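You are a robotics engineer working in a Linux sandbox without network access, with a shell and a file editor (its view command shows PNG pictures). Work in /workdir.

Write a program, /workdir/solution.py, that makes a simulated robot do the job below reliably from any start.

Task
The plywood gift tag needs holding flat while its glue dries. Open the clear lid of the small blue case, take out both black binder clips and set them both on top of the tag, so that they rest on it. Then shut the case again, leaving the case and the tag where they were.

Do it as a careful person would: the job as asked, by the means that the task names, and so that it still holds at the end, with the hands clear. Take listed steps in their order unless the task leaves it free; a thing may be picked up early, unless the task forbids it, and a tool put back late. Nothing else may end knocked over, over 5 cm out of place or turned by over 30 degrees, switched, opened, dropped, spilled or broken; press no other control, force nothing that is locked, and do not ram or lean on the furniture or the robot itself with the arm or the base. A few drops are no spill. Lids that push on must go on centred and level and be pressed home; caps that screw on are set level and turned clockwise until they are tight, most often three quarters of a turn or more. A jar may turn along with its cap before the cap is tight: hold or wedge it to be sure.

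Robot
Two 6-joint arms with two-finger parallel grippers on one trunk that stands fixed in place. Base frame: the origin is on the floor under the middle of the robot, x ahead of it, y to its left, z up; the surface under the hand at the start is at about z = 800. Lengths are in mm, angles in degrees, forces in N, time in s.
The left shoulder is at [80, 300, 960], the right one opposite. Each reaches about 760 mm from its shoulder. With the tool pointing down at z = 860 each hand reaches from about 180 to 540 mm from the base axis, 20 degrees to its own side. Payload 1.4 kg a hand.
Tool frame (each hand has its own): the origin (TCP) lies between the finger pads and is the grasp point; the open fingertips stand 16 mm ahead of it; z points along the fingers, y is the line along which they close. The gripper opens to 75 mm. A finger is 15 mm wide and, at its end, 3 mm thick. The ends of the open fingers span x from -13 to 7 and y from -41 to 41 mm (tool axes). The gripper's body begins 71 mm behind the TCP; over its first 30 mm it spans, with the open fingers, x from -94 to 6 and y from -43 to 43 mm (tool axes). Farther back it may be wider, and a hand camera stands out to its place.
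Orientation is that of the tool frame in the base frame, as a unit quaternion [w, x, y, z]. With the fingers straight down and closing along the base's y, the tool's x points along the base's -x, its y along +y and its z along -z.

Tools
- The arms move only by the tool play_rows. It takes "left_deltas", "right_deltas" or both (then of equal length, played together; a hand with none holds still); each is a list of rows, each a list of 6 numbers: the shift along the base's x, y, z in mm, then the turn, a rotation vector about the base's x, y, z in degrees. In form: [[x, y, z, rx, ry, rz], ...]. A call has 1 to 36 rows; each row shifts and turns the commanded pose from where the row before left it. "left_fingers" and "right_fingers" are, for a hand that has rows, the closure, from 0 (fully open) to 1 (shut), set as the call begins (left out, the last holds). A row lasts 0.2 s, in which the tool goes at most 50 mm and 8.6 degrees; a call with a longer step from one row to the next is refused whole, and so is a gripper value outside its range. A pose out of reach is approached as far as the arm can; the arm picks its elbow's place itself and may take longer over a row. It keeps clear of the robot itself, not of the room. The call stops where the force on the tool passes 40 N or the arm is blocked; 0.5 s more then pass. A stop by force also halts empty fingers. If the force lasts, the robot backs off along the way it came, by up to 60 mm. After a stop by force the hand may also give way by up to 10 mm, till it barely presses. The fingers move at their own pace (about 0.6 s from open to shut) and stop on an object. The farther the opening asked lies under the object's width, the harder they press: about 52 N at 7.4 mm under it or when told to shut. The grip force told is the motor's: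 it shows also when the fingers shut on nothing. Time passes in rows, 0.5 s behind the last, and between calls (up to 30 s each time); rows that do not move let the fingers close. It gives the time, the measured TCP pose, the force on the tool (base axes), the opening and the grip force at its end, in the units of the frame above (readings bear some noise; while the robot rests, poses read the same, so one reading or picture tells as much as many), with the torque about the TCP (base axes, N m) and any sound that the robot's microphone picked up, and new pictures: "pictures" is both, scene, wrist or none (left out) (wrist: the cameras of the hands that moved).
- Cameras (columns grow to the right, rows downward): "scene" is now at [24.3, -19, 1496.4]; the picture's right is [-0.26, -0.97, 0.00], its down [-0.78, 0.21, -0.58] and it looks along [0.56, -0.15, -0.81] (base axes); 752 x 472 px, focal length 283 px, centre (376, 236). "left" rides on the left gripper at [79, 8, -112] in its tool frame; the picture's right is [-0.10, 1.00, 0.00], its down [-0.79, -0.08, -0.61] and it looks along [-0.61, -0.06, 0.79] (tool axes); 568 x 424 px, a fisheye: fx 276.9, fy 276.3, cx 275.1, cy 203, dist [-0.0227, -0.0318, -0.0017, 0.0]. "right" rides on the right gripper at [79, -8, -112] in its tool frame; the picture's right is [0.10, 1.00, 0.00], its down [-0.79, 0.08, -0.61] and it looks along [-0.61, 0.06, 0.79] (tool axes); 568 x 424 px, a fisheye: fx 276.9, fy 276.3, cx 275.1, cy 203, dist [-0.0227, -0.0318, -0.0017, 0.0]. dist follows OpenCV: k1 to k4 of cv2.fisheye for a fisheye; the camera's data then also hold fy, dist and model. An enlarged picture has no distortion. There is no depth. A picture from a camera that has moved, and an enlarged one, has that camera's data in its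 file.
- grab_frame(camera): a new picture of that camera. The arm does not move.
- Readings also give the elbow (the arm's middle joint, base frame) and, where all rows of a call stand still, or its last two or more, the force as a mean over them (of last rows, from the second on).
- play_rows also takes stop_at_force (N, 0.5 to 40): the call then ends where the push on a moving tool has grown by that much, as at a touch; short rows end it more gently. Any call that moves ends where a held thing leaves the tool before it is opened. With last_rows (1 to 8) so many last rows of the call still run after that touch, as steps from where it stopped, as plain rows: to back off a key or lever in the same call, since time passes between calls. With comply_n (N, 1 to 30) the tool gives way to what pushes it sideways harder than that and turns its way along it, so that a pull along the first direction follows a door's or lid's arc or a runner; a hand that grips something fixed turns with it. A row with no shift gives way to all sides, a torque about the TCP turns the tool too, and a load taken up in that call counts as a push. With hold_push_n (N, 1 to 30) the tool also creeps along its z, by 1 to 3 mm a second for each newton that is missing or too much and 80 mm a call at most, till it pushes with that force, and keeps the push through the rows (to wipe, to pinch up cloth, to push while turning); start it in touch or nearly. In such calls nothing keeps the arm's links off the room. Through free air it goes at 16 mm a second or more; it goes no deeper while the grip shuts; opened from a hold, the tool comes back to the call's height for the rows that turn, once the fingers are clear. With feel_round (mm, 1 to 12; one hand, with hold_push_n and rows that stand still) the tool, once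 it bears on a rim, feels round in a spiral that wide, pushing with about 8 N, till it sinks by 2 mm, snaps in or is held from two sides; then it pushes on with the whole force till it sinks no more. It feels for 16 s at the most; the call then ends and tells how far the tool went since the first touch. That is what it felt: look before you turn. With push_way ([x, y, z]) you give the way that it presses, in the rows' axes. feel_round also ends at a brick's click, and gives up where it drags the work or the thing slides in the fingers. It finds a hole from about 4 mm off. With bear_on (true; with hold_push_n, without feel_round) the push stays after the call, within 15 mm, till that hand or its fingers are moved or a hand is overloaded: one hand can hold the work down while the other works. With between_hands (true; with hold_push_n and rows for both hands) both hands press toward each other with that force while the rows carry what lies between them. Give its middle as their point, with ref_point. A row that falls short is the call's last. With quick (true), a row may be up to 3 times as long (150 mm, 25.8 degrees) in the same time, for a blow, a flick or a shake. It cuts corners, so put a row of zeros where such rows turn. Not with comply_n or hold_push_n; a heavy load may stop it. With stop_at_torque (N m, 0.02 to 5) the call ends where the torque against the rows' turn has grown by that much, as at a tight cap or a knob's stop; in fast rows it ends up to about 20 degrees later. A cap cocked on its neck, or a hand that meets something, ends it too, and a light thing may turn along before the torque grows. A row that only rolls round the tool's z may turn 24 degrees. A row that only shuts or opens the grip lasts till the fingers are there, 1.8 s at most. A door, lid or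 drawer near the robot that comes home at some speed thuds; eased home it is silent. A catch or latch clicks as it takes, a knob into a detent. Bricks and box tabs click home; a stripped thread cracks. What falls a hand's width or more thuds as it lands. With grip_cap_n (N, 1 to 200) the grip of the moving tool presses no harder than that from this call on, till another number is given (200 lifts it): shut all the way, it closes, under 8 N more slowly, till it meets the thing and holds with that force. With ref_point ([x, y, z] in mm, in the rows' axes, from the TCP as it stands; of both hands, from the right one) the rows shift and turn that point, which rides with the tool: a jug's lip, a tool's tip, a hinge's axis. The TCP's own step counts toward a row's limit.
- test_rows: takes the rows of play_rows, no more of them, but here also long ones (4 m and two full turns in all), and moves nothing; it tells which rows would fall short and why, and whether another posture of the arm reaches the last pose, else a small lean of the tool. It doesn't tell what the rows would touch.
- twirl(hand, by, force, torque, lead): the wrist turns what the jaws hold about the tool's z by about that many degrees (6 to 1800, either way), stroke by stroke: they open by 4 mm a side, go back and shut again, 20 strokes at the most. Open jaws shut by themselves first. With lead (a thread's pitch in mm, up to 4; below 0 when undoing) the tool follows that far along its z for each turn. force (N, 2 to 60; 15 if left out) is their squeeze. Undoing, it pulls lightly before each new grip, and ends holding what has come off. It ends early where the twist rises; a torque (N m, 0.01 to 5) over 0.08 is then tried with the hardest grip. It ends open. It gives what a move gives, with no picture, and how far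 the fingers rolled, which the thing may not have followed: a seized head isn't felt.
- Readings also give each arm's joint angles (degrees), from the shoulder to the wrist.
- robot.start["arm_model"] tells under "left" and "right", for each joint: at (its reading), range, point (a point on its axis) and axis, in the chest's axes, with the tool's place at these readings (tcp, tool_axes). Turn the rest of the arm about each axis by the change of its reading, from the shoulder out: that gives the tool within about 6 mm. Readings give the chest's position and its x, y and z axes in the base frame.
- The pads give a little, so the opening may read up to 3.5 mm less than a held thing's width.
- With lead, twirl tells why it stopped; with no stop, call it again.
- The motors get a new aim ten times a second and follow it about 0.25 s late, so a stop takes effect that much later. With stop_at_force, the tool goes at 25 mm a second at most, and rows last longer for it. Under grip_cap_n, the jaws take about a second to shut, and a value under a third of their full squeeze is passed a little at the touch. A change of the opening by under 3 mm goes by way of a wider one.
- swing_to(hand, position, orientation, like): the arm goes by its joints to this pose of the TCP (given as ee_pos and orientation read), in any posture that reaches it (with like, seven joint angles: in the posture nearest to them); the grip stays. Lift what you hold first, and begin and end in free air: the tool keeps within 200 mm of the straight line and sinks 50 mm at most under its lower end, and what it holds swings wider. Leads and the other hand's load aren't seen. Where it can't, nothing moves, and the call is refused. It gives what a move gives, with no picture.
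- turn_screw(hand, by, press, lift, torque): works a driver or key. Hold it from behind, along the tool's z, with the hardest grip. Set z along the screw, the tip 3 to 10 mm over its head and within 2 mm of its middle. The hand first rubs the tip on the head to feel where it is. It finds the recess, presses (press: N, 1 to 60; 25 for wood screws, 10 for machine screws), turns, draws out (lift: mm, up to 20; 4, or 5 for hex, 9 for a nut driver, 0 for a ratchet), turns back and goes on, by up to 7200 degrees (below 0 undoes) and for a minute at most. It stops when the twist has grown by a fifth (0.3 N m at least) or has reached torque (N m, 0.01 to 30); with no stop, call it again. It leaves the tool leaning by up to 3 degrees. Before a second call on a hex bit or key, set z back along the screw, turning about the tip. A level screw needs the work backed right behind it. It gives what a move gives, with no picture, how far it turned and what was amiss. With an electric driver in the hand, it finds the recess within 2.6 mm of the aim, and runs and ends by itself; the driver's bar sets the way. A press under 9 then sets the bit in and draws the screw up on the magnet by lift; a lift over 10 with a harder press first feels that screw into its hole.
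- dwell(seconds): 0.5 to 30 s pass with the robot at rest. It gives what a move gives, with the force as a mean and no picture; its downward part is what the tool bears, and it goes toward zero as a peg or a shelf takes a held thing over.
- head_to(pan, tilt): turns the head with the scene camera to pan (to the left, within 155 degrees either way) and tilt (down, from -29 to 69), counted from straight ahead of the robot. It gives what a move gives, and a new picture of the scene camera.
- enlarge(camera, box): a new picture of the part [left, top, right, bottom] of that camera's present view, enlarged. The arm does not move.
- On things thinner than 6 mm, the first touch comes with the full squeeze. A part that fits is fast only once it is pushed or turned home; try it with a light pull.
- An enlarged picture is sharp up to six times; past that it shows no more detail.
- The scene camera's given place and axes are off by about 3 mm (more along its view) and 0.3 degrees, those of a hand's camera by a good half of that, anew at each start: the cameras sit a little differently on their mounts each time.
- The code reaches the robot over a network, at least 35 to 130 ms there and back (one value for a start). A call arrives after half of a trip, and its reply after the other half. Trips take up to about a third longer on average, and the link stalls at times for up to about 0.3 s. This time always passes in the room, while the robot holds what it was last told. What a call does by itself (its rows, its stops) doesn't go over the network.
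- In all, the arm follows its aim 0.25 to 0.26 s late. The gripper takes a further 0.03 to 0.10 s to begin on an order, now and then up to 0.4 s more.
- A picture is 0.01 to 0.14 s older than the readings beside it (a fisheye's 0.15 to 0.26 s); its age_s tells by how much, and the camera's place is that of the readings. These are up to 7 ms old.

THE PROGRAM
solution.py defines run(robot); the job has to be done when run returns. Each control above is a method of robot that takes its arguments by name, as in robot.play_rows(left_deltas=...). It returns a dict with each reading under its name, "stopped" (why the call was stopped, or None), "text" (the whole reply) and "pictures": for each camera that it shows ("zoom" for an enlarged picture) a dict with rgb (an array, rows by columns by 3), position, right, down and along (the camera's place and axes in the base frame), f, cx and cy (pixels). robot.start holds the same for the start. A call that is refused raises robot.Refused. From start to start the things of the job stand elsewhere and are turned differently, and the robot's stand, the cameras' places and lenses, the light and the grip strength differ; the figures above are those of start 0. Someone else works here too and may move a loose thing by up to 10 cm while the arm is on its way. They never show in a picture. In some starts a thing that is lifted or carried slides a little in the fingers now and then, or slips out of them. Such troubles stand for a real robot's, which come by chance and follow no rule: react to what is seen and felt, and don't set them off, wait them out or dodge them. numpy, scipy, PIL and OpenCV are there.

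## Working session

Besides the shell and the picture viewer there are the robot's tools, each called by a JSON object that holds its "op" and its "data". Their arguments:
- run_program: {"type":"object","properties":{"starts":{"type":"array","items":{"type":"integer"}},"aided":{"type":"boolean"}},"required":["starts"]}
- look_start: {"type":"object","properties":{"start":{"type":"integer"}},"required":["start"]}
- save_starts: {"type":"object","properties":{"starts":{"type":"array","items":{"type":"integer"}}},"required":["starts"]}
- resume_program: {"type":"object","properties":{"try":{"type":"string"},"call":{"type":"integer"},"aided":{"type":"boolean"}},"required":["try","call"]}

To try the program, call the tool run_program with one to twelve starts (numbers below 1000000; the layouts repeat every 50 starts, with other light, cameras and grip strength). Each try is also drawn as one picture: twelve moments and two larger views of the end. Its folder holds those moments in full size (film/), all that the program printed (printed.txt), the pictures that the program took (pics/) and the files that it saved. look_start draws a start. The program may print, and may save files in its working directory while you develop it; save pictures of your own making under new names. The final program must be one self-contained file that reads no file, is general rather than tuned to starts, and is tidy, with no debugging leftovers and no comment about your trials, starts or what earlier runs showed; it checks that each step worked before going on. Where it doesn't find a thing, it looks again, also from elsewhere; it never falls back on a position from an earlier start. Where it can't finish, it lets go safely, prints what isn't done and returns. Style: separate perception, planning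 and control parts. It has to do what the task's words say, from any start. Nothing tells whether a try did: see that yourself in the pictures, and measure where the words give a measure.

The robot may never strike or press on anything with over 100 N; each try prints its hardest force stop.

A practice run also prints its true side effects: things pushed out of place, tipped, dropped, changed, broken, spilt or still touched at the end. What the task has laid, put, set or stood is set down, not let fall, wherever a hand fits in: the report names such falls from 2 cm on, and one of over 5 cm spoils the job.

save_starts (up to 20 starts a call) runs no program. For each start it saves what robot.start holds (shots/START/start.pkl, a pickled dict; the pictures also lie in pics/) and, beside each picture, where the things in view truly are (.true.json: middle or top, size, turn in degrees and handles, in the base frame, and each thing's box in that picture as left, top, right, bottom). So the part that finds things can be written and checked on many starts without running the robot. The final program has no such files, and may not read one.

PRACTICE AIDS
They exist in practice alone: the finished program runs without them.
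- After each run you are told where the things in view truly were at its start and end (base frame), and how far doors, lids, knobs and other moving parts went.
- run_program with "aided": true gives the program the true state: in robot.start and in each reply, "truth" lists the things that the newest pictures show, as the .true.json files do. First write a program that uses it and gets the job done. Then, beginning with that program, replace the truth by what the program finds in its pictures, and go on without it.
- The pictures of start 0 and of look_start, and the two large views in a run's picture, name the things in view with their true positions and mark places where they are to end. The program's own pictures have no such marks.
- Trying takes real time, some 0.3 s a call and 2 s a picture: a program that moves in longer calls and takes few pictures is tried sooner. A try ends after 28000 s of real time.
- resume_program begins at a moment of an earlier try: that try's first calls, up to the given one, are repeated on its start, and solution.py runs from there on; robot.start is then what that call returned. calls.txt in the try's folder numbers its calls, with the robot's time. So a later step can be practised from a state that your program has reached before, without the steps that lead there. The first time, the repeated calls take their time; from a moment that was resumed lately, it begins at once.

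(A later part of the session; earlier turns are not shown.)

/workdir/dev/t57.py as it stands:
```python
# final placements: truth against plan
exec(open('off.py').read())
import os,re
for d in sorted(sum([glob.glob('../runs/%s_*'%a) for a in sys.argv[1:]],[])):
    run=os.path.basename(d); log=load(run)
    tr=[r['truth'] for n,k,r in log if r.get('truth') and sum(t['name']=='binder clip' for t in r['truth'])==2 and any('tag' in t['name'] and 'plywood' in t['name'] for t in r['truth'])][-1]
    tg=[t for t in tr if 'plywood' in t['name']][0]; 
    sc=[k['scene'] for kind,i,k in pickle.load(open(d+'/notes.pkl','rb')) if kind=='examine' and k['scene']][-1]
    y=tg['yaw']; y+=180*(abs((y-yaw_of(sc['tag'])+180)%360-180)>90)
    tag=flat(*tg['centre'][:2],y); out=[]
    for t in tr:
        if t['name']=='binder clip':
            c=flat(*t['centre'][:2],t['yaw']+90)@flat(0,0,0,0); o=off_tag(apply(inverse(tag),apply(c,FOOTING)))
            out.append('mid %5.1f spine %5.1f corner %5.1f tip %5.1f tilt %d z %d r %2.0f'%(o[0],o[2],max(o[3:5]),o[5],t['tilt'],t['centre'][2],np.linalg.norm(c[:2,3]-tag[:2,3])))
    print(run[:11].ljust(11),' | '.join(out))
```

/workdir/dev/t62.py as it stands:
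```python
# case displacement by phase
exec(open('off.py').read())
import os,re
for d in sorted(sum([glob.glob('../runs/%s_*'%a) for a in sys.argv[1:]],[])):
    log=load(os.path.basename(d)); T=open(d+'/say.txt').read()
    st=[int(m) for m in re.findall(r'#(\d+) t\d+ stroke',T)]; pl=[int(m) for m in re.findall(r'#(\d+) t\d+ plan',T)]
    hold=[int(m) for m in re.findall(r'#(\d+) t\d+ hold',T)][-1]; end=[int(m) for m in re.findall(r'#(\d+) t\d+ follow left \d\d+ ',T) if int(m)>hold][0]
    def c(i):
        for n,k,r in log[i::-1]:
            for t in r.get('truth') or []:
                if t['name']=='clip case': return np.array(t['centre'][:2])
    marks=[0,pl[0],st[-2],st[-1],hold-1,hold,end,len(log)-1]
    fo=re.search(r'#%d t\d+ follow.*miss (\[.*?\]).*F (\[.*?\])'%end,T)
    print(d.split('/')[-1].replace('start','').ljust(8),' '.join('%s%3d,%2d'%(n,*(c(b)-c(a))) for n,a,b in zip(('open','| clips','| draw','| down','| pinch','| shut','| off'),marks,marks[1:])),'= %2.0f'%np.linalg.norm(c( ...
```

{"op": "run_program", "data": {"starts": [103,153,72,84,69,71], "aided": true}}

```text
start 103: the program ran to its end; ended at 225 s after 96 calls; force stops 0; side effects: none; picture: runs/031_start103/film.png
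truly, at the start (base frame, mm): clip case lid middle [434.0, 100.0, 831.0], turned to -0.0 degrees (shut 0.0, open 120.0); binder clip middle [435.0, 125.0, 811.0], turned -85.0 degrees; plywood gift tag middle [479.0, -23.0, 801.0], turned 60.0 degrees; binder clip middle [435.0, 75.0, 811.0], turned -85.0 degrees; clip case middle [435.0, 100.0, 815.0], turned -90.0 degrees; grey ink pad lid middle [579.0, -472.0, 820.0], turned 2.0 degrees; grey ink pad middle [579.0, -472.0, 814.0], turned 2.0 degrees; embosser crank middle [657.0, 325.0, 870.0], turned to 0.0 degrees (shut 0.0, open 360.0); stamps drawer middle [498.0, 365.0, 618.0], slid to 0.0 (shut 0.0, open 340.0); masking tape strip middle [692.0, -324.0, 813.0], turned -90.0 degrees; card panel middle [717.0, -216.0, 810.0], its own corners [[646.0, -163.0, 810.0], [648.0, -272.0, 810.0], [789.0, -269.0, 810.0], [787.0, -160.0, 810.0]], 100% lying open; scrap paper sheet middle [748.0, -238.0, 809.0], its own corners [[639.0, -156.0, 809.0], [640.0, -321.0, 809.0], [857.0, -320.0, 809.0], [856.0, -154.0, 809.0]], 100% lying open; stamping press middle [748.0, -240.0, 812.0], turned -90.0 degrees; background stamp middle [720.0, -463.0, 817.0], turned -89.0 degrees; glass craft mat middle [758.0, -294.0, 802.0], turned -90.0 degrees; stamping press lid middle [749.0, -446.0, 812.0], turned to 181.0 degrees (shut 0.0, open 181.0)
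truly, at the end (base frame, mm): clip case lid middle [437.0, 99.0, 831.0], turned to -0.0 degrees (shut 0.0, open 120.0); binder clip middle [470.0, -41.0, 811.0], turned -100.0 degrees; plywood gift tag middle [479.0, -23.0, 801.0], turned 60.0 degrees; binder clip middle [499.0, 1.0, 811.0], turned -71.0 degrees; grey ink pad lid middle [579.0, -472.0, 820.0], turned 2.0 degrees; grey ink pad middle [579.0, -472.0, 814.0], turned 2.0 degrees; embosser crank middle [657.0, 325.0, 870.0], turned to 0.0 degrees (shut 0.0, open 360.0); clip case middle [438.0, 99.0, 815.0], turned -90.0 degrees; stamps drawer middle [498.0, 365.0, 618.0], slid to 0.0 (shut 0.0, open 340.0); masking tape strip middle [692.0, -324.0, 813.0], turned -90.0 degrees; background stamp middle [720.0, -463.0, 817.0], turned -89.0 degrees; card panel middle [717.0, -216.0, 810.0], its own corners [[646.0, -163.0, 810.0], [648.0, -272.0, 810.0], [789.0, -269.0, 810.0], [787.0, -160.0, 810.0]], 100% lying open; inks drawer middle [498.0, 365.0, 514.0], slid to 0.0 (shut 0.0, open 340.0); stamping press lid middle [749.0, -446.0, 812.0], turned to 181.0 degrees (shut 0.0, open 181.0); foam pad middle [749.0, -455.0, 807.0], its own corners [[636.0, -377.0, 807.0], [644.0, -543.0, 806.0], [862.0, -532.0, 807.0], [854.0, -367.0, 807.0]], 100% lying open; glass craft mat middle [758.0, -294.0, 802.0], turned -90.0 degrees
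truly, parts that move: clip case lid turns from 0 (shut) to 120 (open) degrees: -0 at the start, -0 to 104.8 on the way, -0 at the end; embosser crank turns from 0 (shut) to 360 (open) degrees: 0 at the start, 0 to 0 on the way, 0 at the end; stamps drawer slides from 0 (shut) to 340 (open) mm: 0 at the start, 0 to 0 on the way, 0 at the end; stamping press lid turns from 0 (shut) to 181 (open) degrees: 181 at the start, 181 to 181 on the way, 181 at the end; inks drawer slides from 0 (shut) to 340 (open) mm: 0 at the start, 0 to 0 on the way, 0 at the end; embossing folder leaf turns from 0 (shut) to 112 (open) degrees: -0 at the start, -0 to -0 on the way, -0 at the end; embosser platform slides from 0 (shut) to 252 (open) mm: 0 at the start, 0 to 0 on the way, 0 at the end
Done: both clips rest on the tag and the case is shut.

start 153: the program ran to its end; ended at 243 s after 102 calls; force stops 0; side effects: none; picture: runs/031_start153/film.png
truly, at the start (base frame, mm): clip case lid middle [434.0, 100.0, 831.0], turned to -0.0 degrees (shut 0.0, open 120.0); binder clip middle [435.0, 125.0, 811.0], turned -85.0 degrees; plywood gift tag middle [479.0, -23.0, 801.0], turned 60.0 degrees; binder clip middle [435.0, 75.0, 811.0], turned -85.0 degrees; clip case middle [435.0, 100.0, 815.0], turned -90.0 degrees; grey ink pad lid middle [579.0, -472.0, 820.0], turned 2.0 degrees; grey ink pad middle [579.0, -472.0, 814.0], turned 2.0 degrees; embosser crank middle [657.0, 325.0, 870.0], turned to 0.0 degrees (shut 0.0, open 360.0); stamps drawer middle [498.0, 365.0, 618.0], slid to 0.0 (shut 0.0, open 340.0); masking tape strip middle [692.0, -324.0, 813.0], turned -90.0 degrees; card panel middle [717.0, -216.0, 810.0], its own corners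 [[646.0, -163.0, 810.0], [648.0, -272.0, 810.0], [789.0, -269.0, 810.0], [787.0, -160.0, 810.0]], 100% lying open; scrap paper sheet middle [748.0, -238.0, 809.0], its own corners [[639.0, -156.0, 809.0], [640.0, -321.0, 809.0], [857.0, -320.0, 809.0], [856.0, -154.0, 809.0]], 100% lying open; stamping press middle [748.0, -240.0, 812.0], turned -90.0 degrees; background stamp middle [720.0, -463.0, 817.0], turned -89.0 degrees; glass craft mat middle [758.0, -294.0, 802.0], turned -90.0 degrees; stamping press lid middle [749.0, -446.0, 812.0], turned to 181.0 degrees (shut 0.0, open 181.0)
truly, at the end (base frame, mm): clip case lid middle [438.0, 100.0, 831.0], turned to -0.0 degrees (shut 0.0, open 120.0); binder clip middle [470.0, -42.0, 811.0], turned -102.0 degrees; plywood gift tag middle [479.0, -23.0, 801.0], turned 60.0 degrees; binder clip middle [498.0, 2.0, 811.0], turned -68.0 degrees; grey ink pad lid middle [579.0, -472.0, 820.0], turned 2.0 degrees; grey ink pad middle [579.0, -472.0, 814.0], turned 2.0 degrees; embosser crank middle [657.0, 325.0, 870.0], turned to 0.0 degrees (shut 0.0, open 360.0); clip case middle [439.0, 100.0, 815.0], turned -90.0 degrees; stamps drawer middle [498.0, 365.0, 618.0], slid to 0.0 (shut 0.0, open 340.0); masking tape strip middle [692.0, -324.0, 813.0], turned -90.0 degrees; background stamp middle [720.0, -463.0, 817.0], turned -89.0 degrees; card panel middle [717.0, -216.0, 810.0], its own corners [[646.0, -163.0, 810.0], [648.0, -272.0, 810.0], [789.0, -269.0, 810.0], [787.0, -160.0, 810.0]], 100% lying open; stamping press lid middle [749.0, -446.0, 812.0], turned to 181.0 degrees (shut 0.0, open 181.0); inks drawer middle [498.0, 365.0, 514.0], slid to 0.0 (shut 0.0, open 340.0); foam pad middle [749.0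, -455.0, 807.0], its own corners [[636.0, -377.0, 807.0], [644.0, -543.0, 806.0], [862.0, -532.0, 807.0], [854.0, -367.0, 807.0]], 100% lying open; glass craft mat middle [758.0, -294.0, 802.0], turned -90.0 degrees
truly, parts that move: clip case lid turns from 0 (shut) to 120 (open) degrees: -0 at the start, -0 to 105.1 on the way, -0 at the end; embosser crank turns from 0 (shut) to 360 (open) degrees: 0 at the start, 0 to 0 on the way, 0 at the end; stamps drawer slides from 0 (shut) to 340 (open) mm: 0 at the start, 0 to 0 on the way, 0 at the end; stamping press lid turns from 0 (shut) to 181 (open) degrees: 181 at the start, 181 to 181 on the way, 181 at the end; inks drawer slides from 0 (shut) to 340 (open) mm: 0 at the start, 0 to 0 on the way, 0 at the end; embossing folder leaf turns from 0 (shut) to 112 (open) degrees: -0 at the start, -0 to -0 on the way, -0 at the end; embosser platform slides from 0 (shut) to 252 (open) mm: 0 at the start, 0 to 0 on the way, 0 at the end
Done: both clips rest on the tag and the case is shut.

start 72: the program ran to its end; ended at 253 s after 110 calls; force stops 0; side effects: none; picture: runs/031_start72/film.png
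truly, at the start (base frame, mm): clip case lid middle [484.0, 100.0, 831.0], turned to -0.0 degrees (shut 0.0, open 120.0); binder clip middle [485.0, 125.0, 811.0], turned -85.0 degrees; plywood gift tag middle [523.0, -26.0, 801.0], turned -133.0 degrees; binder clip middle [485.0, 75.0, 811.0], turned -85.0 degrees; clip case middle [485.0, 100.0, 815.0], turned -90.0 degrees; grey ink pad lid middle [629.0, -472.0, 820.0], turned 2.0 degrees; grey ink pad middle [629.0, -472.0, 814.0], turned 2.0 degrees; embosser crank middle [707.0, 325.0, 870.0], turned to 0.0 degrees (shut 0.0, open 360.0); stamps drawer middle [548.0, 365.0, 618.0], slid to 0.0 (shut 0.0, open 340.0); masking tape strip middle [742.0, -324.0, 813.0], turned -90.0 degrees; card panel middle [767.0, -216.0, 810.0], its own corners [[696.0, -163.0, 810.0], [698.0, -272.0, 810.0], [839.0, -269.0, 810.0], [837.0, -160.0, 810.0]], 100% lying open; inks drawer middle [548.0, 365.0, 514.0], slid to 0.0 (shut 0.0, open 340.0); background stamp middle [770.0, -463.0, 817.0], turned -89.0 degrees; scrap paper sheet middle [798.0, -238.0, 809.0], its own corners [[689.0, -156.0, 809.0], [690.0, -321.0, 809.0], [907.0, -320.0, 809.0], [906.0, -154.0, 809.0]], 100% lying open; stamping press middle [798.0, -240.0, 812.0], turned -90.0 degrees; glass craft mat middle [808.0, -294.0, 802.0], turned -90.0 degrees
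truly, at the end (base frame, mm): clip case lid middle [487.0, 102.0, 831.0], turned to -0.0 degrees (shut 0.0, open 120.0); binder clip middle [512.0, -42.0, 811.0], turned -94.0 degrees; plywood gift tag middle [523.0, -26.0, 801.0], turned -133.0 degrees; binder clip middle [539.0, -6.0, 811.0], turned -63.0 degrees; grey ink pad lid middle [629.0, -472.0, 820.0], turned 2.0 degrees; grey ink pad middle [629.0, -472.0, 814.0], turned 2.0 degrees; clip case middle [489.0, 102.0, 815.0], turned -89.0 degrees; stamps drawer middle [548.0, 365.0, 618.0], slid to 0.0 (shut 0.0, open 340.0); embosser crank middle [707.0, 325.0, 870.0], turned to 0.0 degrees (shut 0.0, open 360.0); masking tape strip middle [742.0, -324.0, 813.0], turned -90.0 degrees; background stamp middle [770.0, -463.0, 817.0], turned -89.0 degrees; inks drawer middle [548.0, 365.0, 514.0], slid to 0.0 (shut 0.0, open 340.0); card panel middle [767.0, -216.0, 810.0], its own corners [[696.0, -163.0, 810.0], [698.0, -272.0, 810.0], [839.0, -269.0, 810.0], [837.0, -160.0, 810.0]], 100% lying open
truly, parts that move: clip case lid turns from 0 (shut) to 120 (open) degrees: -0 at the start, -0 to 111.5 on the way, -0 at the end; embosser crank turns from 0 (shut) to 360 (open) degrees: 0 at the start, 0 to 0 on the way, 0 at the end; stamps drawer slides from 0 (shut) to 340 (open) mm: 0 at the start, 0 to 0 on the way, 0 at the end; inks drawer slides from 0 (shut) to 340 (open) mm: 0 at the start, 0 to 0 on the way, 0 at the end; embossing folder leaf turns from 0 (shut) to 112 (open) degrees: -0 at the start, -0 to -0 on the way, -0 at the end; embosser platform slides from 0 (shut) to 252 (open) mm: 0 at the start, 0 to 0 on the way, 0 at the end
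Done: both clips rest on the tag and the case is shut.

start 84: the program ran to its end; ended at 205 s after 91 calls; force stops 0; side effects: none; picture: runs/031_start84/film.png
truly, at the start (base frame, mm): clip case lid middle [434.0, 100.0, 831.0], turned to -0.0 degrees (shut 0.0, open 120.0); binder clip middle [435.0, 125.0, 811.0], turned -85.0 degrees; plywood gift tag middle [490.0, -46.0, 801.0], turned 92.0 degrees; binder clip middle [435.0, 75.0, 811.0], turned -85.0 degrees; clip case middle [435.0, 100.0, 815.0], turned -90.0 degrees; grey ink pad lid middle [579.0, -472.0, 820.0], turned 2.0 degrees; grey ink pad middle [579.0, -472.0, 814.0], turned 2.0 degrees; embosser crank middle [657.0, 325.0, 870.0], turned to 0.0 degrees (shut 0.0, open 360.0); stamps drawer middle [498.0, 365.0, 618.0], slid to 0.0 (shut 0.0, open 340.0); masking tape strip middle [692.0, -324.0, 813.0], turned -90.0 degrees; card panel middle [717.0, -216.0, 810.0], its own corners [[646.0, -163.0, 810.0], [648.0, -272.0, 810.0], [789.0, -269.0, 810.0], [787.0, -160.0, 810.0]], 100% lying open; scrap paper sheet middle [748.0, -238.0, 809.0], its own corners [[639.0, -156.0, 809.0], [640.0, -321.0, 809.0], [857.0, -320.0, 809.0], [856.0, -154.0, 809.0]], 100% lying open; stamping press middle [748.0, -240.0, 812.0], turned -90.0 degrees; background stamp middle [720.0, -463.0, 817.0], turned -89.0 degrees; glass craft mat middle [758.0, -294.0, 802.0], turned -90.0 degrees; stamping press lid middle [749.0, -446.0, 812.0], turned to 181.0 degrees (shut 0.0, open 181.0)
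truly, at the end (base frame, mm): clip case lid middle [439.0, 104.0, 831.0], turned to -0.0 degrees (shut 0.0, open 120.0); binder clip middle [490.0, -23.0, 811.0], turned -113.0 degrees; plywood gift tag middle [490.0, -46.0, 801.0], turned 92.0 degrees; binder clip middle [493.0, -69.0, 811.0], turned -87.0 degrees; grey ink pad lid middle [579.0, -472.0, 820.0], turned 2.0 degrees; grey ink pad middle [579.0, -472.0, 814.0], turned 2.0 degrees; clip case middle [440.0, 104.0, 815.0], turned -89.0 degrees; embosser crank middle [657.0, 325.0, 870.0], turned to 0.0 degrees (shut 0.0, open 360.0); stamps drawer middle [498.0, 365.0, 618.0], slid to 0.0 (shut 0.0, open 340.0); masking tape strip middle [692.0, -324.0, 813.0], turned -90.0 degrees; background stamp middle [720.0, -463.0, 817.0], turned -89.0 degrees; stamping press lid middle [749.0, -446.0, 812.0], turned to 181.0 degrees (shut 0.0, open 181.0); card panel middle [717.0, -216.0, 810.0], its own corners [[646.0, -163.0, 810.0], [648.0, -272.0, 810.0], [789.0, -269.0, 810.0], [787.0, -160.0, 810.0]], 100% lying open; inks drawer middle [498.0, 365.0, 514.0], slid to 0.0 (shut 0.0, open 340.0); foam pad middle [749.0, -455.0, 807.0], its own corners [[636.0, -377.0, 807.0], [644.0, -543.0, 806.0], [862.0, -532.0, 807.0], [854.0, -367.0, 807.0]], 100% lying open; glass craft mat middle [758.0, -294.0, 802.0], turned -90.0 degrees
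truly, parts that move: clip case lid turns from 0 (shut) to 120 (open) degrees: -0 at the start, -0 to 105 on the way, -0 at the end; embosser crank turns from 0 (shut) to 360 (open) degrees: 0 at the start, 0 to 0 on the way, 0 at the end; stamps drawer slides from 0 (shut) to 340 (open) mm: 0 at the start, 0 to 0 on the way, 0 at the end; stamping press lid turns from 0 (shut) to 181 (open) degrees: 181 at the start, 181 to 181 on the way, 181 at the end; inks drawer slides from 0 (shut) to 340 (open) mm: 0 at the start, 0 to 0 on the way, 0 at the end; embossing folder leaf turns from 0 (shut) to 112 (open) degrees: -0 at the start, -0 to -0 on the way, -0 at the end; embosser platform slides from 0 (shut) to 252 (open) mm: 0 at the start, 0 to 0 on the way, 0 at the end
Done: both clips rest on the tag and the case is shut.

start 69: the program ran to its end; ended at 273 s after 108 calls; force stops 0; side effects: none; picture: runs/031_start69/film.png
truly, at the start (base frame, mm): clip case lid middle [534.0, 100.0, 831.0], turned to -0.0 degrees (shut 0.0, open 120.0); binder clip middle [535.0, 125.0, 811.0], turned -85.0 degrees; plywood gift tag middle [590.0, -53.0, 801.0], turned 19.0 degrees; binder clip middle [535.0, 75.0, 811.0], turned -85.0 degrees; clip case middle [535.0, 100.0, 815.0], turned -90.0 degrees; grey ink pad lid middle [679.0, -472.0, 820.0], turned 2.0 degrees; grey ink pad middle [679.0, -472.0, 814.0], turned 2.0 degrees; stamps drawer middle [598.0, 365.0, 618.0], slid to 0.0 (shut 0.0, open 340.0); embosser crank middle [757.0, 325.0, 870.0], turned to 0.0 degrees (shut 0.0, open 360.0); masking tape strip middle [792.0, -324.0, 813.0], turned -90.0 degrees; inks drawer middle [598.0, 365.0, 514.0], slid to 0.0 (shut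 0.0, open 340.0); card panel middle [817.0, -216.0, 810.0], its own corners [[746.0, -163.0, 810.0], [748.0, -272.0, 810.0], [889.0, -269.0, 810.0], [887.0, -160.0, 810.0]], 100% lying open
truly, at the end (base frame, mm): clip case lid middle [537.0, 101.0, 831.0], turned to -0.0 degrees (shut 0.0, open 120.0); binder clip middle [576.0, -49.0, 811.0], turned -31.0 degrees; plywood gift tag middle [590.0, -53.0, 801.0], turned 19.0 degrees; binder clip middle [619.0, -38.0, 811.0], turned -33.0 degrees; clip case middle [538.0, 101.0, 815.0], turned -89.0 degrees; grey ink pad lid middle [679.0, -472.0, 820.0], turned 2.0 degrees; grey ink pad middle [679.0, -472.0, 814.0], turned 2.0 degrees; stamps drawer middle [598.0, 365.0, 618.0], slid to 0.0 (shut 0.0, open 340.0); embosser crank middle [757.0, 325.0, 870.0], turned to 0.0 degrees (shut 0.0, open 360.0); masking tape strip middle [792.0, -324.0, 813.0], turned -90.0 degrees
truly, parts that move: clip case lid turns from 0 (shut) to 120 (open) degrees: -0 at the start, -0 to 104.7 on the way, -0 at the end; stamps drawer slides from 0 (shut) to 340 (open) mm: 0 at the start, 0 to 0 on the way, 0 at the end; embosser crank turns from 0 (shut) to 360 (open) degrees: 0 at the start, 0 to 0 on the way, 0 at the end; inks drawer slides from 0 (shut) to 340 (open) mm: 0 at the start, 0 to 0 on the way, 0 at the end; embossing folder leaf turns from 0 (shut) to 112 (open) degrees: -0 at the start, -0 to -0 on the way, -0 at the end; embosser platform slides from 0 (shut) to 252 (open) mm: 0 at the start, 0 to 0 on the way, 0 at the end
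Done: both clips rest on the tag and the case is shut.

start 71: the program ran to its end; ended at 315 s after 133 calls; force stops 0; side effects: none; picture: runs/031_start71/film.png
truly, at the start (base frame, mm): clip case lid middle [534.0, 100.0, 831.0], turned to -0.0 degrees (shut 0.0, open 120.0); binder clip middle [535.0, 125.0, 811.0], turned -85.0 degrees; plywood gift tag middle [573.0, -59.0, 801.0], turned -14.0 degrees; binder clip middle [535.0, 75.0, 811.0], turned -85.0 degrees; clip case middle [535.0, 100.0, 815.0], turned -90.0 degrees; grey ink pad lid middle [679.0, -472.0, 820.0], turned 2.0 degrees; grey ink pad middle [679.0, -472.0, 814.0], turned 2.0 degrees; stamps drawer middle [598.0, 365.0, 618.0], slid to 0.0 (shut 0.0, open 340.0); embosser crank middle [757.0, 325.0, 870.0], turned to 0.0 degrees (shut 0.0, open 360.0); masking tape strip middle [792.0, -324.0, 813.0], turned -90.0 degrees; inks drawer middle [598.0, 365.0, 514.0], slid to 0.0 (shut 0.0, open 340.0); card panel middle [817.0, -216.0, 810.0], its own corners [[746.0, -163.0, 810.0], [748.0, -272.0, 810.0], [889.0, -269.0, 810.0], [887.0, -160.0, 810.0]], 100% lying open
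truly, at the end (base frame, mm): clip case lid middle [539.0, 102.0, 831.0], turned to -0.0 degrees (shut 0.0, open 120.0); binder clip middle [559.0, -51.0, 811.0], turned -55.0 degrees; plywood gift tag middle [573.0, -59.0, 801.0], turned -14.0 degrees; binder clip middle [600.0, -56.0, 811.0], turned -57.0 degrees; clip case middle [541.0, 102.0, 815.0], turned -89.0 degrees; grey ink pad lid middle [679.0, -472.0, 820.0], turned 2.0 degrees; grey ink pad middle [679.0, -472.0, 814.0], turned 2.0 degrees; stamps drawer middle [598.0, 365.0, 618.0], slid to 0.0 (shut 0.0, open 340.0); embosser crank middle [757.0, 325.0, 870.0], turned to 0.0 degrees (shut 0.0, open 360.0); masking tape strip middle [792.0, -324.0, 813.0], turned -90.0 degrees
truly, parts that move: clip case lid turns from 0 (shut) to 120 (open) degrees: -0 at the start, -0 to 104.7 on the way, -0 at the end; stamps drawer slides from 0 (shut) to 340 (open) mm: 0 at the start, 0 to 0 on the way, 0 at the end; embosser crank turns from 0 (shut) to 360 (open) degrees: 0 at the start, 0 to 0 on the way, 0 at the end; inks drawer slides from 0 (shut) to 340 (open) mm: 0 at the start, 0 to 0 on the way, 0 at the end; embossing folder leaf turns from 0 (shut) to 112 (open) degrees: -0 at the start, -0 to -0 on the way, -0 at the end; embosser platform slides from 0 (shut) to 252 (open) mm: 0 at the start, 0 to 0 on the way, 0 at the end
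Looking again, as the clip is not where it was
Done: both clips rest on the tag and the case is shut.
```

```bash
cd /workdir; python3 dev/sm.py 031 | cut -c1-330; cd dev; python3 t62.py 031; python3 t57.py 031; cat ../runs/031_start72/say.txt | cut -c1-200
```

```text
031_start103 l60:0>105 [L20/0 r3.0 y0 relay] [L35/0 r38.7 y19 s6.0] [L20/0 r7.1 y-10 s7.1] l30:0>72 l30:0>0 <#96 t225 Done: both clips rest on the tag and the case is shut.>
    min: loc 126.00 0.45 case 0.62 clip 0.58 tag 0.75 | scene tag 0.84 clip2 - clip3max 0.00 | settle max 1.8
031_start153 l60:0>105 [L20/0 r3.1 y0 relay] [L35/0 r40.6 y19 s6.0] [L20/0 r7.5 y-10 s7.1] l30:0>72 l30:0>0 <#97 heard: thud> <#102 t243 Done: both clips rest on the tag and the case is shut.>
    min: loc 127.00 0.43 case 0.61 clip 0.57 tag 0.74 | scene tag 0.83 clip2 - clip3max 0.00 | settle max 1.8
031_start69 l60:0>105 [L20/0 r3.0 y0 relay] [R40/0 r32.8 y58 s6.0] sag5.3(0.71) [L20/0 r7.4 y0 relay] [R30/0 r31.9 y58 s9.0] l45:0>72 l30:0>0 <#108 t273 Done: both clips rest on the tag and the case is shut.>
    min: loc 55.00 0.36 case 0.61 clip 0.56 tag 0.86 | scene tag 0.80 clip2 - clip3max 0.00 | settle max 1.7
031_start71 l60:0>105 [L20/0 r3.1 y0 relay] [R30/0 r27.0 y36 s6.0] <#43 t100 Looking again, as the clip is not where it was> [R30/0 r80.4 y35 s6.0] [L20/0 r7.5 y0 relay] [R25/0 r25.2 y35 s6.7] l50:0>72 l35:0>0 <#129 heard: thud> <#133 t315 Done: both clips rest on the tag and the case is shut.>
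    min: loc 41.00 0.32 case 0.62 clip 0.04 tag 0.83 | scene tag 0.78 clip2 - clip3max 0.00 | settle max 2.5
031_start72 l60:0>105 [L20/0 r3.0 y0 relay] [R25/0 r38.8 y26 s5.4] [L25/0 r6.1 y-3 s5.2] l35:0>72 l30:0>0 <#110 t253 Done: both clips rest on the tag and the case is shut.>
    min: loc 111.00 0.47 case 0.60 clip 0.54 tag 0.73 | scene tag 0.83 clip2 - clip3max 0.00 | settle max 1.8
031_start84 l60:0>105 [R20/0 r3.0 y2 s6.9] [L20/0 r7.7 y-7 s7.4] l30:0>72 l30:0>0 <#91 t205 Done: both clips rest on the tag and the case is shut.>
    min: loc 113.00 0.50 case 0.59 clip 0.58 tag 0.59 | scene tag 0.84 clip2 - clip3max 0.00 | settle max 1.4
031_103  open  1, 0 | clips  0, 0 | draw  0, 0 | down  0, 0 | pinch  2,-1 | shut -2, 0 | off  2, 0 =  3 miss [-2.1  2.  -4.9]
031_153  open  1, 0 | clips  0, 0 | draw  0, 0 | down  0, 0 | pinch  0, 0 | shut  1, 1 | off  2,-1 =  4 miss [-1.6  0.5 -3.6]
031_69   open  1, 0 | clips  0, 0 | draw -1, 0 | down  0, 0 | pinch  0, 0 | shut  2, 2 | off  1,-1 =  3 miss [-1.7  0.7 -1.8]
031_71   open  2,-1 | clips  1, 1 | draw  0, 0 | down  0, 0 | pinch  4, 0 | shut -3, 2 | off  2, 0 =  6 miss [-2.8  0.9 -3.9]
031_72   open  1, 0 | clips  0,-1 | draw  0, 0 | down  0, 0 | pinch  0, 0 | shut  1, 3 | off  2, 0 =  4 miss [-2.3 -0.  -3.3]
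031_84   open  0, 0 | clips  1, 0 | draw  0, 0 | down  2, 0 | pinch  0, 2 | shut  1, 2 | off  1, 0 =  6 miss [-1.6 -0.2 -2.2]
031_start10 mid -21.9 spine  -0.3 corner   5.2 tip  -0.2 tilt 0 z 811 r 20 | mid -11.2 spine -11.9 corner   0.1 tip   6.9 tilt 1 z 811 r 31
031_start15 mid -21.0 spine  -0.5 corner   4.9 tip   0.5 tilt 0 z 811 r 21 | mid -10.8 spine -11.6 corner   1.0 tip   8.1 tilt 1 z 811 r 31
031_start69 mid -15.7 spine  -9.8 corner   0.5 tip  -0.2 tilt 0 z 811 r 15 | mid  -9.7 spine -12.4 corner   0.2 tip   9.2 tilt 1 z 811 r 33
031_start71 mid -19.6 spine  -5.3 corner   3.0 tip  -1.5 tilt 0 z 811 r 16 | mid -14.6 spine -14.1 corner  -3.1 tip   3.0 tilt 1 z 811 r 27
031_start72 mid -21.1 spine  -6.1 corner   6.3 tip  -2.5 tilt 0 z 811 r 19 | mid -16.5 spine -13.0 corner   2.0 tip   6.1 tilt 1 z 811 r 26
031_start84 mid -19.0 spine  -0.8 corner   6.7 tip  -1.4 tilt 0 z 811 r 23 | mid -18.9 spine   0.3 corner   5.4 tip   2.2 tilt 1 z 811 r 23
     mount [  79.5    7.  -115.9]
   #2 t3 follow left 9 to [ 360.  380.  900. -180.] miss [-0.8 -0.4  0.1] rot [-0.1 -0.1 -0.3] F [3.7 0.2 0.6] w 75.1
     mount [  81.5   -7.9 -111.9]
   #4 t5 follow right 9 to [ 360. -380.  900. -180.] miss [ 0.8  0.6 -0.7] rot [0.2 0.  0.1] F [ 6.2 -0.5 -0.5] w 75.1
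#10 t6 survey 0 advance -3.82
     locate n=190 share 0.54 shift [ 5.  -6.6  3.8] [0.6 2.2 1.8]
     locate n=234 share 0.64 shift [-5.4 -5.3 -0.9] [-1.  -1.6  0.1]
     find_clips [('[485.9 119.6 802.    4.7]', 0.69), ('[485.7  69.1 802.    3.2]', 0.63), ('[652.8  31.3 800.   -6.3]', 0.31), ('[691.2  33.5 800.   -1.7]', 0.29)]
     find_clips [('[486.3  70.  802.    4.1]', 0.68), ('[486.4 120.3 802.    4.5]', 0.66), ('[587.8  -7.5 800.  -93.5]', 0.24), ('[ 518.7  -20.8  803.  -116.3]', 0.17)]
     fit_tag [522.5 -31.4 800.   46.6] 0.86
#12 t6 examine 0.8s case [485.   95.4 800.   -0.2] lid 0.0 tag [522.5 -31.4 800.   46.6] clips ['[486.3  70.  802.    4.1]', '[486.4 120.3 802.    4.5]']
#12 t6 stroke ('left', 60) 0 -> 105 
   #13 t17 follow left 23 to [415.   95.7 883.9 179.8] miss [ 1.7 -0.1  2.3] rot [-0.3 -0.1  0.1] F [ 3.6 -1.8  0.3] w 48.1
     locate n=216 share 0.55 shift [-2.   1.8 -1.4] [ 0.5  0.2 -0.1]
     hand fit case [485.   95.4 800.   -0.2] -> [487.5  95.1 800.   -0.7] 0.6
   #15 t23 follow left 21 to [410.4  96.  864.3  89.3] miss [ 0.6 -0.6  2.7] rot [-0.  -0.4  0. ] F [ 2.2 -1.  -0.5] w 48.1
     locate n=139 share 0.47 shift [ 1.9 -0.1 -1.5] [ 0.1 -0.4 -0.2]
   #17 t26 follow left 7 to [438.4  95.7 848.3  89.3] miss [ 0.1 -0.3  1.1] rot [-0.3 -0.2 -0.2] F [-3.1  1.8  1.7] w 48.1
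   #17 t26 settled miss [ 0.1 -0.3  1.1]
   #19 t35 follow left 41 to [552.3  94.4 937.1  89.3] miss [ 1.   1.  -0.1] rot [ 0.4 -0.1 -0.1] F [-4.   2.1 -0.4] w 48.1
   #21 t38 follow left 6 to [551.4  93.4 969.1  89.4] miss [-1.1  0.6  2.6] rot [ 0. -0. -0.] F [ 0.3  0.7 -2.6] w 48.1
   #22 t45 follow left 30 to [360. 380. 900. 180.] miss [ 0.9 -0.   1.2] rot [ 0.1 -0.1  0.2] F [-1.8 -1.1  1.3] w 48.1
     find_clips [('[486.9 119.8 802.    5.2]', 0.68), ('[487.   69.8 802.    4.3]', 0.67), ('[587.8  -7.2 800.  -93.5]', 0.24), ('[ 516.6  -13.9  803.  -135.6]', 0.19)]
     fit_tag [522.4 -31.2 800.   46. ] 0.86
#23 t45 examine 0.8s case [485.6  95.2 800.   -0.1] lid 107.8 tag [522.4 -31.2 800.   46. ] clips ['[486.9 119.8 802.    5.2]', '[487.   69.8 802.    4.3]']
#24 t45 plan 2.0s Grip(hand='left', pitch=20, heading=0, sag=0.0) room 3.0 to [420. -20. 800.   0.] slack -78.6 bare 205 spare 7
   #25 t55 follow left 26 to [ 464.1   68.1  863.6 -175.7] miss [-1.6  2.1  1.4] rot [0.4 0.6 0.2] F [-0.9  0.5  0.7] w 40.9
     locate n=204 share 0.52 shift [-0.1 -2.   1.2] [0.1 0.5 0.5]
     hand fit clip [487.   69.8 802.    4.3] -> [487.6  70.9 802.    7.8] 0.6
   #27 t58 follow left 10 to [ 464.8   67.8  821.6 -172.2] miss [ 1.2 -1.1  0.5] rot [-0.1  0.2 -0.2] F [0.1 0.4 2.2] w 40.9
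   #30 t62 settled miss [-0.3  1.2  0.5]
   #31 t65 hold 31.3
   #32 t67 follow left 8 to [ 464.8   67.8  864.6 -172.2] miss [-0.1 -0.3  1.5] rot [-0.  -0.1 -0. ] F [ 1.2  0.  -1.5] w 31.3
   #32 t67 hold 31.3
     sag 2.0 score 0.53 0.0s
   #34 t71 follow left 15 to [397.  -20.  845.6 180. ] miss [1.2 0.9 0.7] rot [ 0.1 -0.1 -0.2] F [ 0.4 -0.2  1.8] w 31.3
   #34 t71 hold 31.3
     sag 0.3 score 0.51 0.0s
     locate n=240 share 0.51 shift [-0.1 -0.  -1.4] [ 0.2 -0.1 -0. ]
   #37 t74 follow left 6 to [ 397.   -20.   821.9 -180. ] miss [ 0.6 -0.   0.3] rot [ 0.2  0.  -0.1] F [ 0.2 -0.7  2.3] w 31.3
   #37 t74 settled miss [ 0.6 -0.   0.3]
   #39 t77 follow left 6 to [ 396.2  -19.8  853.  -179.9] miss [ 0.1 -0.3  1.6] rot [-0.  -0.   0.1] F [-0.5 -0.6 -2.3] w 38.3
   #40 t84 follow left 31 to [360. 380. 900. 180.] miss [1.6 0.1 1.1] rot [-0.3  0.3 -0.3] F [4.2 0.4 0.6] w 38.3
     find_clips [('[417.  -21.7 800.   -0.4]', 0.77), ('[486.7 119.2 802.    6.2]', 0.72), ('[ 574.5    1.2  800.  -178.2]', 0.39), ('[ 505.4  -23.7  803.  -140.3]', 0.19)]
     fit_tag [522.6 -31.2 800.   46. ] 0.86
#41 t84 examine 1.0s case [485.9  94.8 800.    0.1] lid 107.8 tag [522.6 -31.2 800.   46. ] clips ['[417.  -21.7 800.   -0.4]', '[486.7 119.2 802.    6.2]']
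#42 t84 plan 1.1s Grip(hand='right', pitch=25, heading=0, sag=0.0) room 38.8 to [540.3 -10.7 803.   26. ] slack 5.4 bare 182 spare 7
   #43 t94 follow right 29 to [392.7 -21.5 861.5 179.6] miss [-1.7 -1.5 -0.6] rot [-0.1 -0.2 -0.1] F [-1.2 -2.2  0. ] w 40.9
     locate n=255 share 0.56 shift [-0.3  1.3 -0.8] [-0.1  0.2  0.1]
     hand fit clip [417.  -21.7 800.   -0.4] -> [417.5 -22.1 800.   -1.1] 0.66
   #45 t97 follow right 10 to [393.2 -21.6 819.5 178.9] miss [0.3 1.4 0.5] rot [ 0.3 -0.2  0.1] F [-1.4  0.3  2.7] w 40.9
   #50 t104 settled miss [-0.5 -0.8  0.5]
   #51 t106 hold 31.0
   #52 t108 follow right 5 to [393.2 -21.6 843.5 178.9] miss [0.8 1.  1.9] rot [ 0.2 -0.4  0.2] F [-0.4  0.1 -2.3] w 31.0
   #52 t108 hold 31.0
     sag 0.0 score 0.54 0.0s
   #54 t114 follow right 12 to [ 518.5  -21.4  846.5 -154. ] miss [ 1.1 -1.4 -0.1] rot [0.1 0.1 0. ] F [-8.7 -5.  -0.9] w 31.0
   #54 t114 hold 31.0
     sag 0.0 score 0.46 0.0s
     locate n=200 share 0.54 shift [-0.2  1.4  0.4] [-0.4 -0.   0.1]
     hand fit tag [522.6 -31.2 800.   46. ] -> [522.4 -31.8 800.   46.2] 0.85
   #57 t116 follow right 6 to [ 518.2  -22.   824.5 -153.8] miss [ 1.6 -0.2  1.6] rot [ 0.2 -0.3 -0.1] F [-2.2 -0.1  0.1] w 31.0
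   #60 t120 settled miss [-1.1  0.3  1.4]
   #62 t124 follow right 6 to [ 519.9  -21.6  855.2 -153.9] miss [ 0.3 -0.2  3.9] rot [ 0.3 -0.2 -0.1] F [-0.7 -0.5 -2.7] w 38.0
   #63 t131 follow right 32 to [ 360. -380.  900.  180.] miss [-0.7 -1.6 -1. ] rot [ 0.1 -0.  -0. ] F [ 4.6 -0.2  0.5] w 38.0
     find_clips [('[540.  -10.2 803.   27.2]', 0.72), ('[487.  119.3 802.    5.6]', 0.66), ('[530.7   6.2 803.  120. ]', 0.27)]
     fit_tag [522.3 -31.4 800.   46.6] 0.85
#64 t131 examine 1.0s case [485.9  94.7 800.    0.2] lid 115.5 tag [522.3 -31.4 800.   46.6] clips ['[540.  -10.2 803.   27.2]', '[487.  119.3 802.    5.6]']
#65 t131 plan 0.6s Grip(hand='left', pitch=25, heading=0, sag=0.0) room 6.1 to [515.3 -47.5 803.   -3.4] slack 5.2 bare 193 spare 7
   #66 t139 follow left 23 to [ 462.9  117.   863.5 -174.4] miss [0.9 1.1 1.7] rot [ 0.2 -0.2  0. ] F [-1.2  1.6 -0.5] w 41.2
     locate n=195 share 0.55 shift [-0.4  0.6  1.5] [-0.3 -0.  -0. ]
     hand fit clip [487.  119.3 802.    5.6] -> [488.  118.8 802.    5.6] 0.54
   #68 t143 follow left 10 to [ 463.9  116.5  821.5 -174.4] miss [0.9 0.5 1. ] rot [ 0.1 -0.  -0.4] F [-0.2  0.8  1.9] w 41.2
   #69 t144 settled miss [-0.2  0.2  0.7]
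   #70 t146 hold 31.3
   #71 t149 follow left 8 to [ 463.9  116.5  864.5 -174.4] miss [ 0.7 -1.2  3.2] rot [-0.  -0.1 -0.2] F [-1.   0.3 -2.1] w 31.3
   #71 t149 hold 31.3
     sag 1.0 score 0.55 0.0s
   #73 t157 follow left 26 to [491.1 -46.1 847.5 176.6] miss [-0.6  0.1  0.1] rot [ 0.5  0.4 -0.3] F [-0.7  0.3  2.3] w 31.3
   #73 t157 hold 31.3
     sag 0.0 score 0.60 0.0s
     locate n=190 share 0.49 shift [-1.3 -1.6 -2. ] [ 0.4  0.  -0.2]
     hand fit tag [522.3 -31.4 800.   46.6] -> [521.8 -31.1 800.   46.6] 0.73
   #76 t160 follow left 6 to [490.6 -45.8 824.5 176.6] miss [ 1.  -0.   1.7] rot [-0.2  0.4 -0. ] F [ 0.9 -0.8  1.6] w 31.3
   #78 t162 settled miss [ 0.8 -0.1  0.7]
   #80 t166 follow left 6 to [490.7 -46.3 856.1 176.7] miss [-0.2  0.1  2.7] rot [ 0. -0.  0.] F [-0.2  0.3 -1.7] w 38.3
   #81 t174 follow left 35 to [360. 380. 900. 180.] miss [1.  0.2 0.4] rot [-0.2  0.5 -0.3] F [4.4 0.8 1.2] w 38.3
     find_clips [('[513.  -46.6 803.   -3.9]', 0.72), ('[539.9 -10.2 803.   27.2]', 0.72), ('[530.4   6.1 803.  120.2]', 0.27), ('[512.4 -31.  803.   92.1]', 0.26)]
     fit_tag [522.3 -31.2 800.   46.4] 0.83
#82 t174 examine 1.2s case [486.1  94.4 800.    0.3] lid 115.0 tag [522.3 -31.2 800.   46.4] clips ['[513.  -46.6 803.   -3.9]', '[539.9 -10.2 803.   27.2]']
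#82 t174 stroke ('left', 35) 0 -> 72 
   #83 t181 follow left 23 to [ 416.1   94.   883.9 -179.7] miss [-0.8  0.4 -0.2] rot [ 0.1 -0.1  0.2] F [-0.8  1.2  1.6] w 48.4
     locate n=212 share 0.58 shift [0.3 1.1 1.7] [-0.3 -0.1  0.2]
     hand fit case [486.1  94.4 800.    0.3] -> [486.5  93.9 800.   -0.1] 0.66
   #85 t189 follow left 20 to [591.1  93.7 940.8 179.9] miss [ 0.7 -0.1 -3.4] rot [0.3 0.2 0. ] F [ 4.9 -2.1  1.7] w 48.4
     locate n=111 share 0.61 shift [-1.2 -1.1 -0. ] [-0.1  0.1 -0.3]
   #87 t193 follow left 9 to [591.1  93.7 908.8 179.9] miss [1.7 0.4 2.7] rot [0.1 0.1 0.1] F [ 1.7 -0.6  1.4] w 48.4
   #91 t198 settled miss [ 0.1 -0.   1.1]
   #92 t203 follow left 22 to [508.2  93.9 922.6 179.9] miss [ 0.3 -0.   1.4] rot [0.1 0.  0.2] F [ 5.  -2.5  0.5] w 48.4
   #94 t206 follow left 6 to [507.9  93.9 953.2 179.8] miss [-0.2 -0.1  1.9] rot [ 0.1  0.  -0.2] F [-0.5  1.1 -2. ] w 48.4
   #95 t213 follow left 28 to [ 360.  380.  900. -180.] miss [1.  1.3 0.5] rot [-0.1  0.3  0.1] F [ 1.2  0.6 -0.1] w 48.4
     find_clips [('[513.1 -46.6 803.   -3.9]', 0.72), ('[539.9 -10.1 803.   27.2]', 0.72), ('[530.5   6.1 803.  120.2]', 0.27)]
     fit_tag [522.3 -31.2 800.   46.4] 0.83
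#96 t213 examine 1.1s case [486.1  94.4 800.    0.3] lid 71.0 tag [522.3 -31.2 800.   46.4] clips ['[513.1 -46.6 803.   -3.9]', '[539.9 -10.1 803.   27.2]']
#96 t213 stroke ('left', 30) 0 -> 0 pinch
   #97 t220 follow left 23 to [ 416.1   94.   883.9 -179.7] miss [1.7 1.6 1.6] rot [ 0.1  0.1 -0.2] F [0.  0.4 1.6] w 48.4
     locate n=214 share 0.57 shift [1.1 0.6 0.1] [ 0.1 -0.   0.2]
     hand fit case [486.1  94.4 800.    0.3] -> [486.1  94.1 800.    0.2] 0.68
   #99 t225 follow left 17 to [ 491.7   94.1  966.  -179.8] miss [1.  0.  0.4] rot [ 0.   0.5 -0.3] F [-4.8  2.1 -2.1] w 48.4
     locate n=121 share 0.56 shift [-1.2 -1.7  0.7] [-0.  -0.1 -0.2]
   #101 t228 follow left 8 to [ 491.7   94.1  934.  -179.8] miss [-0.8  0.3  1.3] rot [ 0.   0.5 -0. ] F [ 2.2 -1.9  2.5] w 48.4
   #103 t231 settled miss [-0.3 -0.1  1.1]
   #104 t234 hold 31.6
   #106 t244 follow left 40 to [ 426.2   93.9  841.3 -179.8] miss [-2.3 -0.  -3.3] rot [-0.1  0.9 -0.4] F [-1.8  1.7  3.9] w 31.9
   #108 t248 follow left 6 to [ 429.1   94.3  877.5 -179.4] miss [-0.1  0.8  1.7] rot [ 0.1  0.3 -0.2] F [ 0.9  0.2 -3.2] w 47.8
   #109 t253 follow left 24 to [ 360.  380.  900. -180.] miss [ 0.7  0.3 -0.1] rot [-0.4  0.4 -0.2] F [ 0.6 -0.2 -0.8] w 47.8
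     find_clips [('[513.  -46.6 803.   -3.9]', 0.73), ('[540.  -10.1 803.   27.2]', 0.72), ('[530.5   6.1 803.  120.2]', 0.28), ('[510.3 -32.7 803.   98.5]', 0.25)]
     fit_tag [522.3 -31.2 800.   46.6] 0.83
#110 t253 examine 1.1s case [488.4  97.8 800.    0.7] lid 0.0 tag [522.3 -31.2 800.   46.6] clips ['[513.  -46.6 803.   -3.9]', '[540.  -10.1 803.   27.2]']
#110 t253 PRINT Done: both clips rest on the tag and the case is shut.
#110 t253 END
```

```bash
cd /workdir/dev; timeout 570 python3 t59.py 200 | cut -c1-200
```

```text
 0 [438 100] [ 492.6 -133 ] l60... | r20/0 r3 s7 d25.. | l20/0 r7 R.. | r20/0 r9 s7 d19.. l25... l30... t10
 1 [538 100] [ 493.9 -106.3] l60.. | l20/0 r3 R.. | r20/0 r9 s7 d23.. | l25/0 r5 R.. | r20/0 r9 s7 d18.. l45... l30... t11
 2 [538 150] [ 529.5 -145 ] l60... | l20/0 r3 R.. | r25/0 r9 s7 d23.. | l20/0 r7 R.. | r30/0 r9 s7 d25.. l45... l30... t11
 3 [438 100] [ 471.4 -116.6] l60.. | r20/0 r3 s7 d23.. | l25/0 r5 R.. | r20/0 r9 s7 d25.. l25... l30... t9
 4 [538 150] [583.9 -62.9] l60.. | l20/0 r3 R.. | r40/0 r9 s7 d23.. | l25/0 r5 R.. | l40/0 r9 s7 d25.. l45... l30... t14
 5 [538  50] [ 544.1 -100.7] l60.. | r30/0 r1 s5 d27.. | l20/0 r7 R.. | r20/0 r9 s6 d18.. l55... l40... t9
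 6 [538 100] [ 465.2 -129.9] l60.. | l20/0 r3 R.. | r20/0 r9 s7 d23.. | l25/0 r5 s5 d19.. l45... l35... t8
 7 [488  50] [ 445.6 -159.6] l60.. | r20/0 r3 s7 d23.. | l20/0 r7 R.. | r20/0 r9 s7 d17.. l45... l30... t9
 8 [538 150] [551.8   1.6] l60.. | l20/0 r3 R.. | l30/0 r9 s5 d27.. | l25/0 r5 s6 d18.. l45... l30... t10
 9 [488  50] [ 509.4 -130.2] l60.. | r20/0 r3 s7 d29.. | l25/0 r5 R.. | r20/0 r9 s8 d15.. l40... l30... t9
10 [538  50] [ 574.9 -200.1] l60.. | r30/0 r1 s7 d23.. | l25/0 r5 R.. | r20/0 r9 s7 d25.. l55... l40... t11
11 [438 100] [ 358.3 -208.9] l60.. | r20/0 r3 s7 d23.. | l20/0 r7 R.. | r20/0 r9 s7 d18.. l25... l30... t8
12 [438 100] [ 380.5 -262 ] l60... | r20/0 r3 s7 d23.. | l20/0 r7 R.. | r20/0 r9 s7 d16.. l25... l30... t8
13 [538 150] [578.2  -7.5] l60.. | l20/0 r3 R.. | r35/0 r9 s6 d31.. | l20/0 r7 R.. | l30/0 r9 s8 d15.. l45... l30... t16
14 [538 100] [ 548.3 -160.4] l60.. | l20/0 r3 R.. | r25/0 r9 s7 d23.. | l25/0 r5 R.. | r30/0 r9 s7 d16.. l45... l35... t13
15 [488  50] [ 464.5 -243.3] l60.. | r20/0 r3 s7 d23.. | l25/0 r5 R.. | r20/0 r9 s7 d18.. l40... l30... t9
16 [438 150] [ 374.4 -248.2] l60.. | l20/0 r3 R.. | r20/0 r9 s7 d23.. | l20/0 r7 R.. | r20/0 r9 s7 d25.. l25... l30... t10
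17 [488  50] [ 553.8 -182.9] l60.. | r20/0 r3 s7 d23.. | l25/0 r5 R.. | r20/0 r9 s7 d17.. l40... l30... t10
18 [538 100] [483.6 -65.3] l60.. | l20/0 r3 R.. | r20/0 r9 s7 d23.. | l20/0 r7 s7 d14.. l45... l35... t8
19 [538 100] [497.8 -35.6] l60.. | l20/0 r3 R.. | r30/0 r9 s7 d23.. | l20/0 r7 R.. | r30/0 r9 s7 d25.. l45... l35... t11
20 [438 100] [ 400.7 -154.4] l60.. | r20/0 r3 s7 d23.. | l20/0 r7 R.. | r20/0 r9 s7 d17.. l25... l30... t8
21 [538 100] [514.1 -77.3] l60.. | l20/0 r3 R.. | r20/0 r9 s7 d23.. | l20/0 r7 R.. | r20/0 r9 s7 d25.. l45... l35... t12
22 [488 100] [450.6 -78.5] l60.. | l20/0 r3 s7 d23.. | l20/0 r7 s7 d25.. l35... l30... t6
23 [538  50] [ 488.4 -219 ] l60... | r30/0 r1 s7 d23.. | l25/0 r5 R.. | r20/0 r9 s8 d19.. l50... l40... t10
24 [538  50] [ 468.7 -131.6] l60.. | r30/0 r1 s7 d23.. | l25/0 r5 R.. | r20/0 r9 s7 d16.. l50... l40... t9
25 [488 150] [ 441.5 -120.7] l60.. | l20/0 r3 R.. | r20/0 r9 s7 d23.. | l25/0 r5 s7 d17.. l35... l30... t7
26 [488 150] [398.4  -8.1] l60.. | l20/0 r3 s7 d23.. | l20/0 r7 s7 d25.. l35... l30... t6
27 [438 100] [435  -63.7] l60... | l20/0 r3 s7 d23.. | l20/0 r7 s7 d25.. l25... l30... t6
28 [488 100] [ 399.5 -216.2] l60.. | l20/0 r3 R.. | r20/0 r9 s7 d23.. | l20/0 r7 R.. | r20/0 r9 s7 d17.. l35... l30... t11
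29 [488 150] [ 483  -137.1] l60... | l20/0 r3 R.. | r20/0 r9 s7 d23.. | l20/0 r7 R.. | r20/0 r9 s7 d18.. l35... l30... t10
30 [538 150] [ 533.8 -242.9] l60.. | l20/0 r3 R.. | r20/0 r9 s7 d25.. | l25/0 r5 R.. | r30/0 r9 s7 d19.. l45... l30... t13
31 [438 150] [450.6 -51.9] l60.. | l20/0 r3 s7 d23.. | l20/0 r7 s7 d17.. l25... l30... t6
32 [488 100] [495.1 -80.8] l60.. | l20/0 r3 R.. | r20/0 r9 s7 d23.. | l25/0 r5 s8 d19.. l35... l30... t8
33 [488 100] [ 508.3 -124.2] l60.. | l20/0 r3 R.. | r20/0 r9 s7 d23.. | l25/0 r5 R.. | r20/0 r9 s8 d19.. l35... l30... t11
34 [438 100] [430.3 -58.6] l60.. | r20/0 r3 s7 d23.. | l20/0 r7 s7 d17.. l25... l30... t5
```

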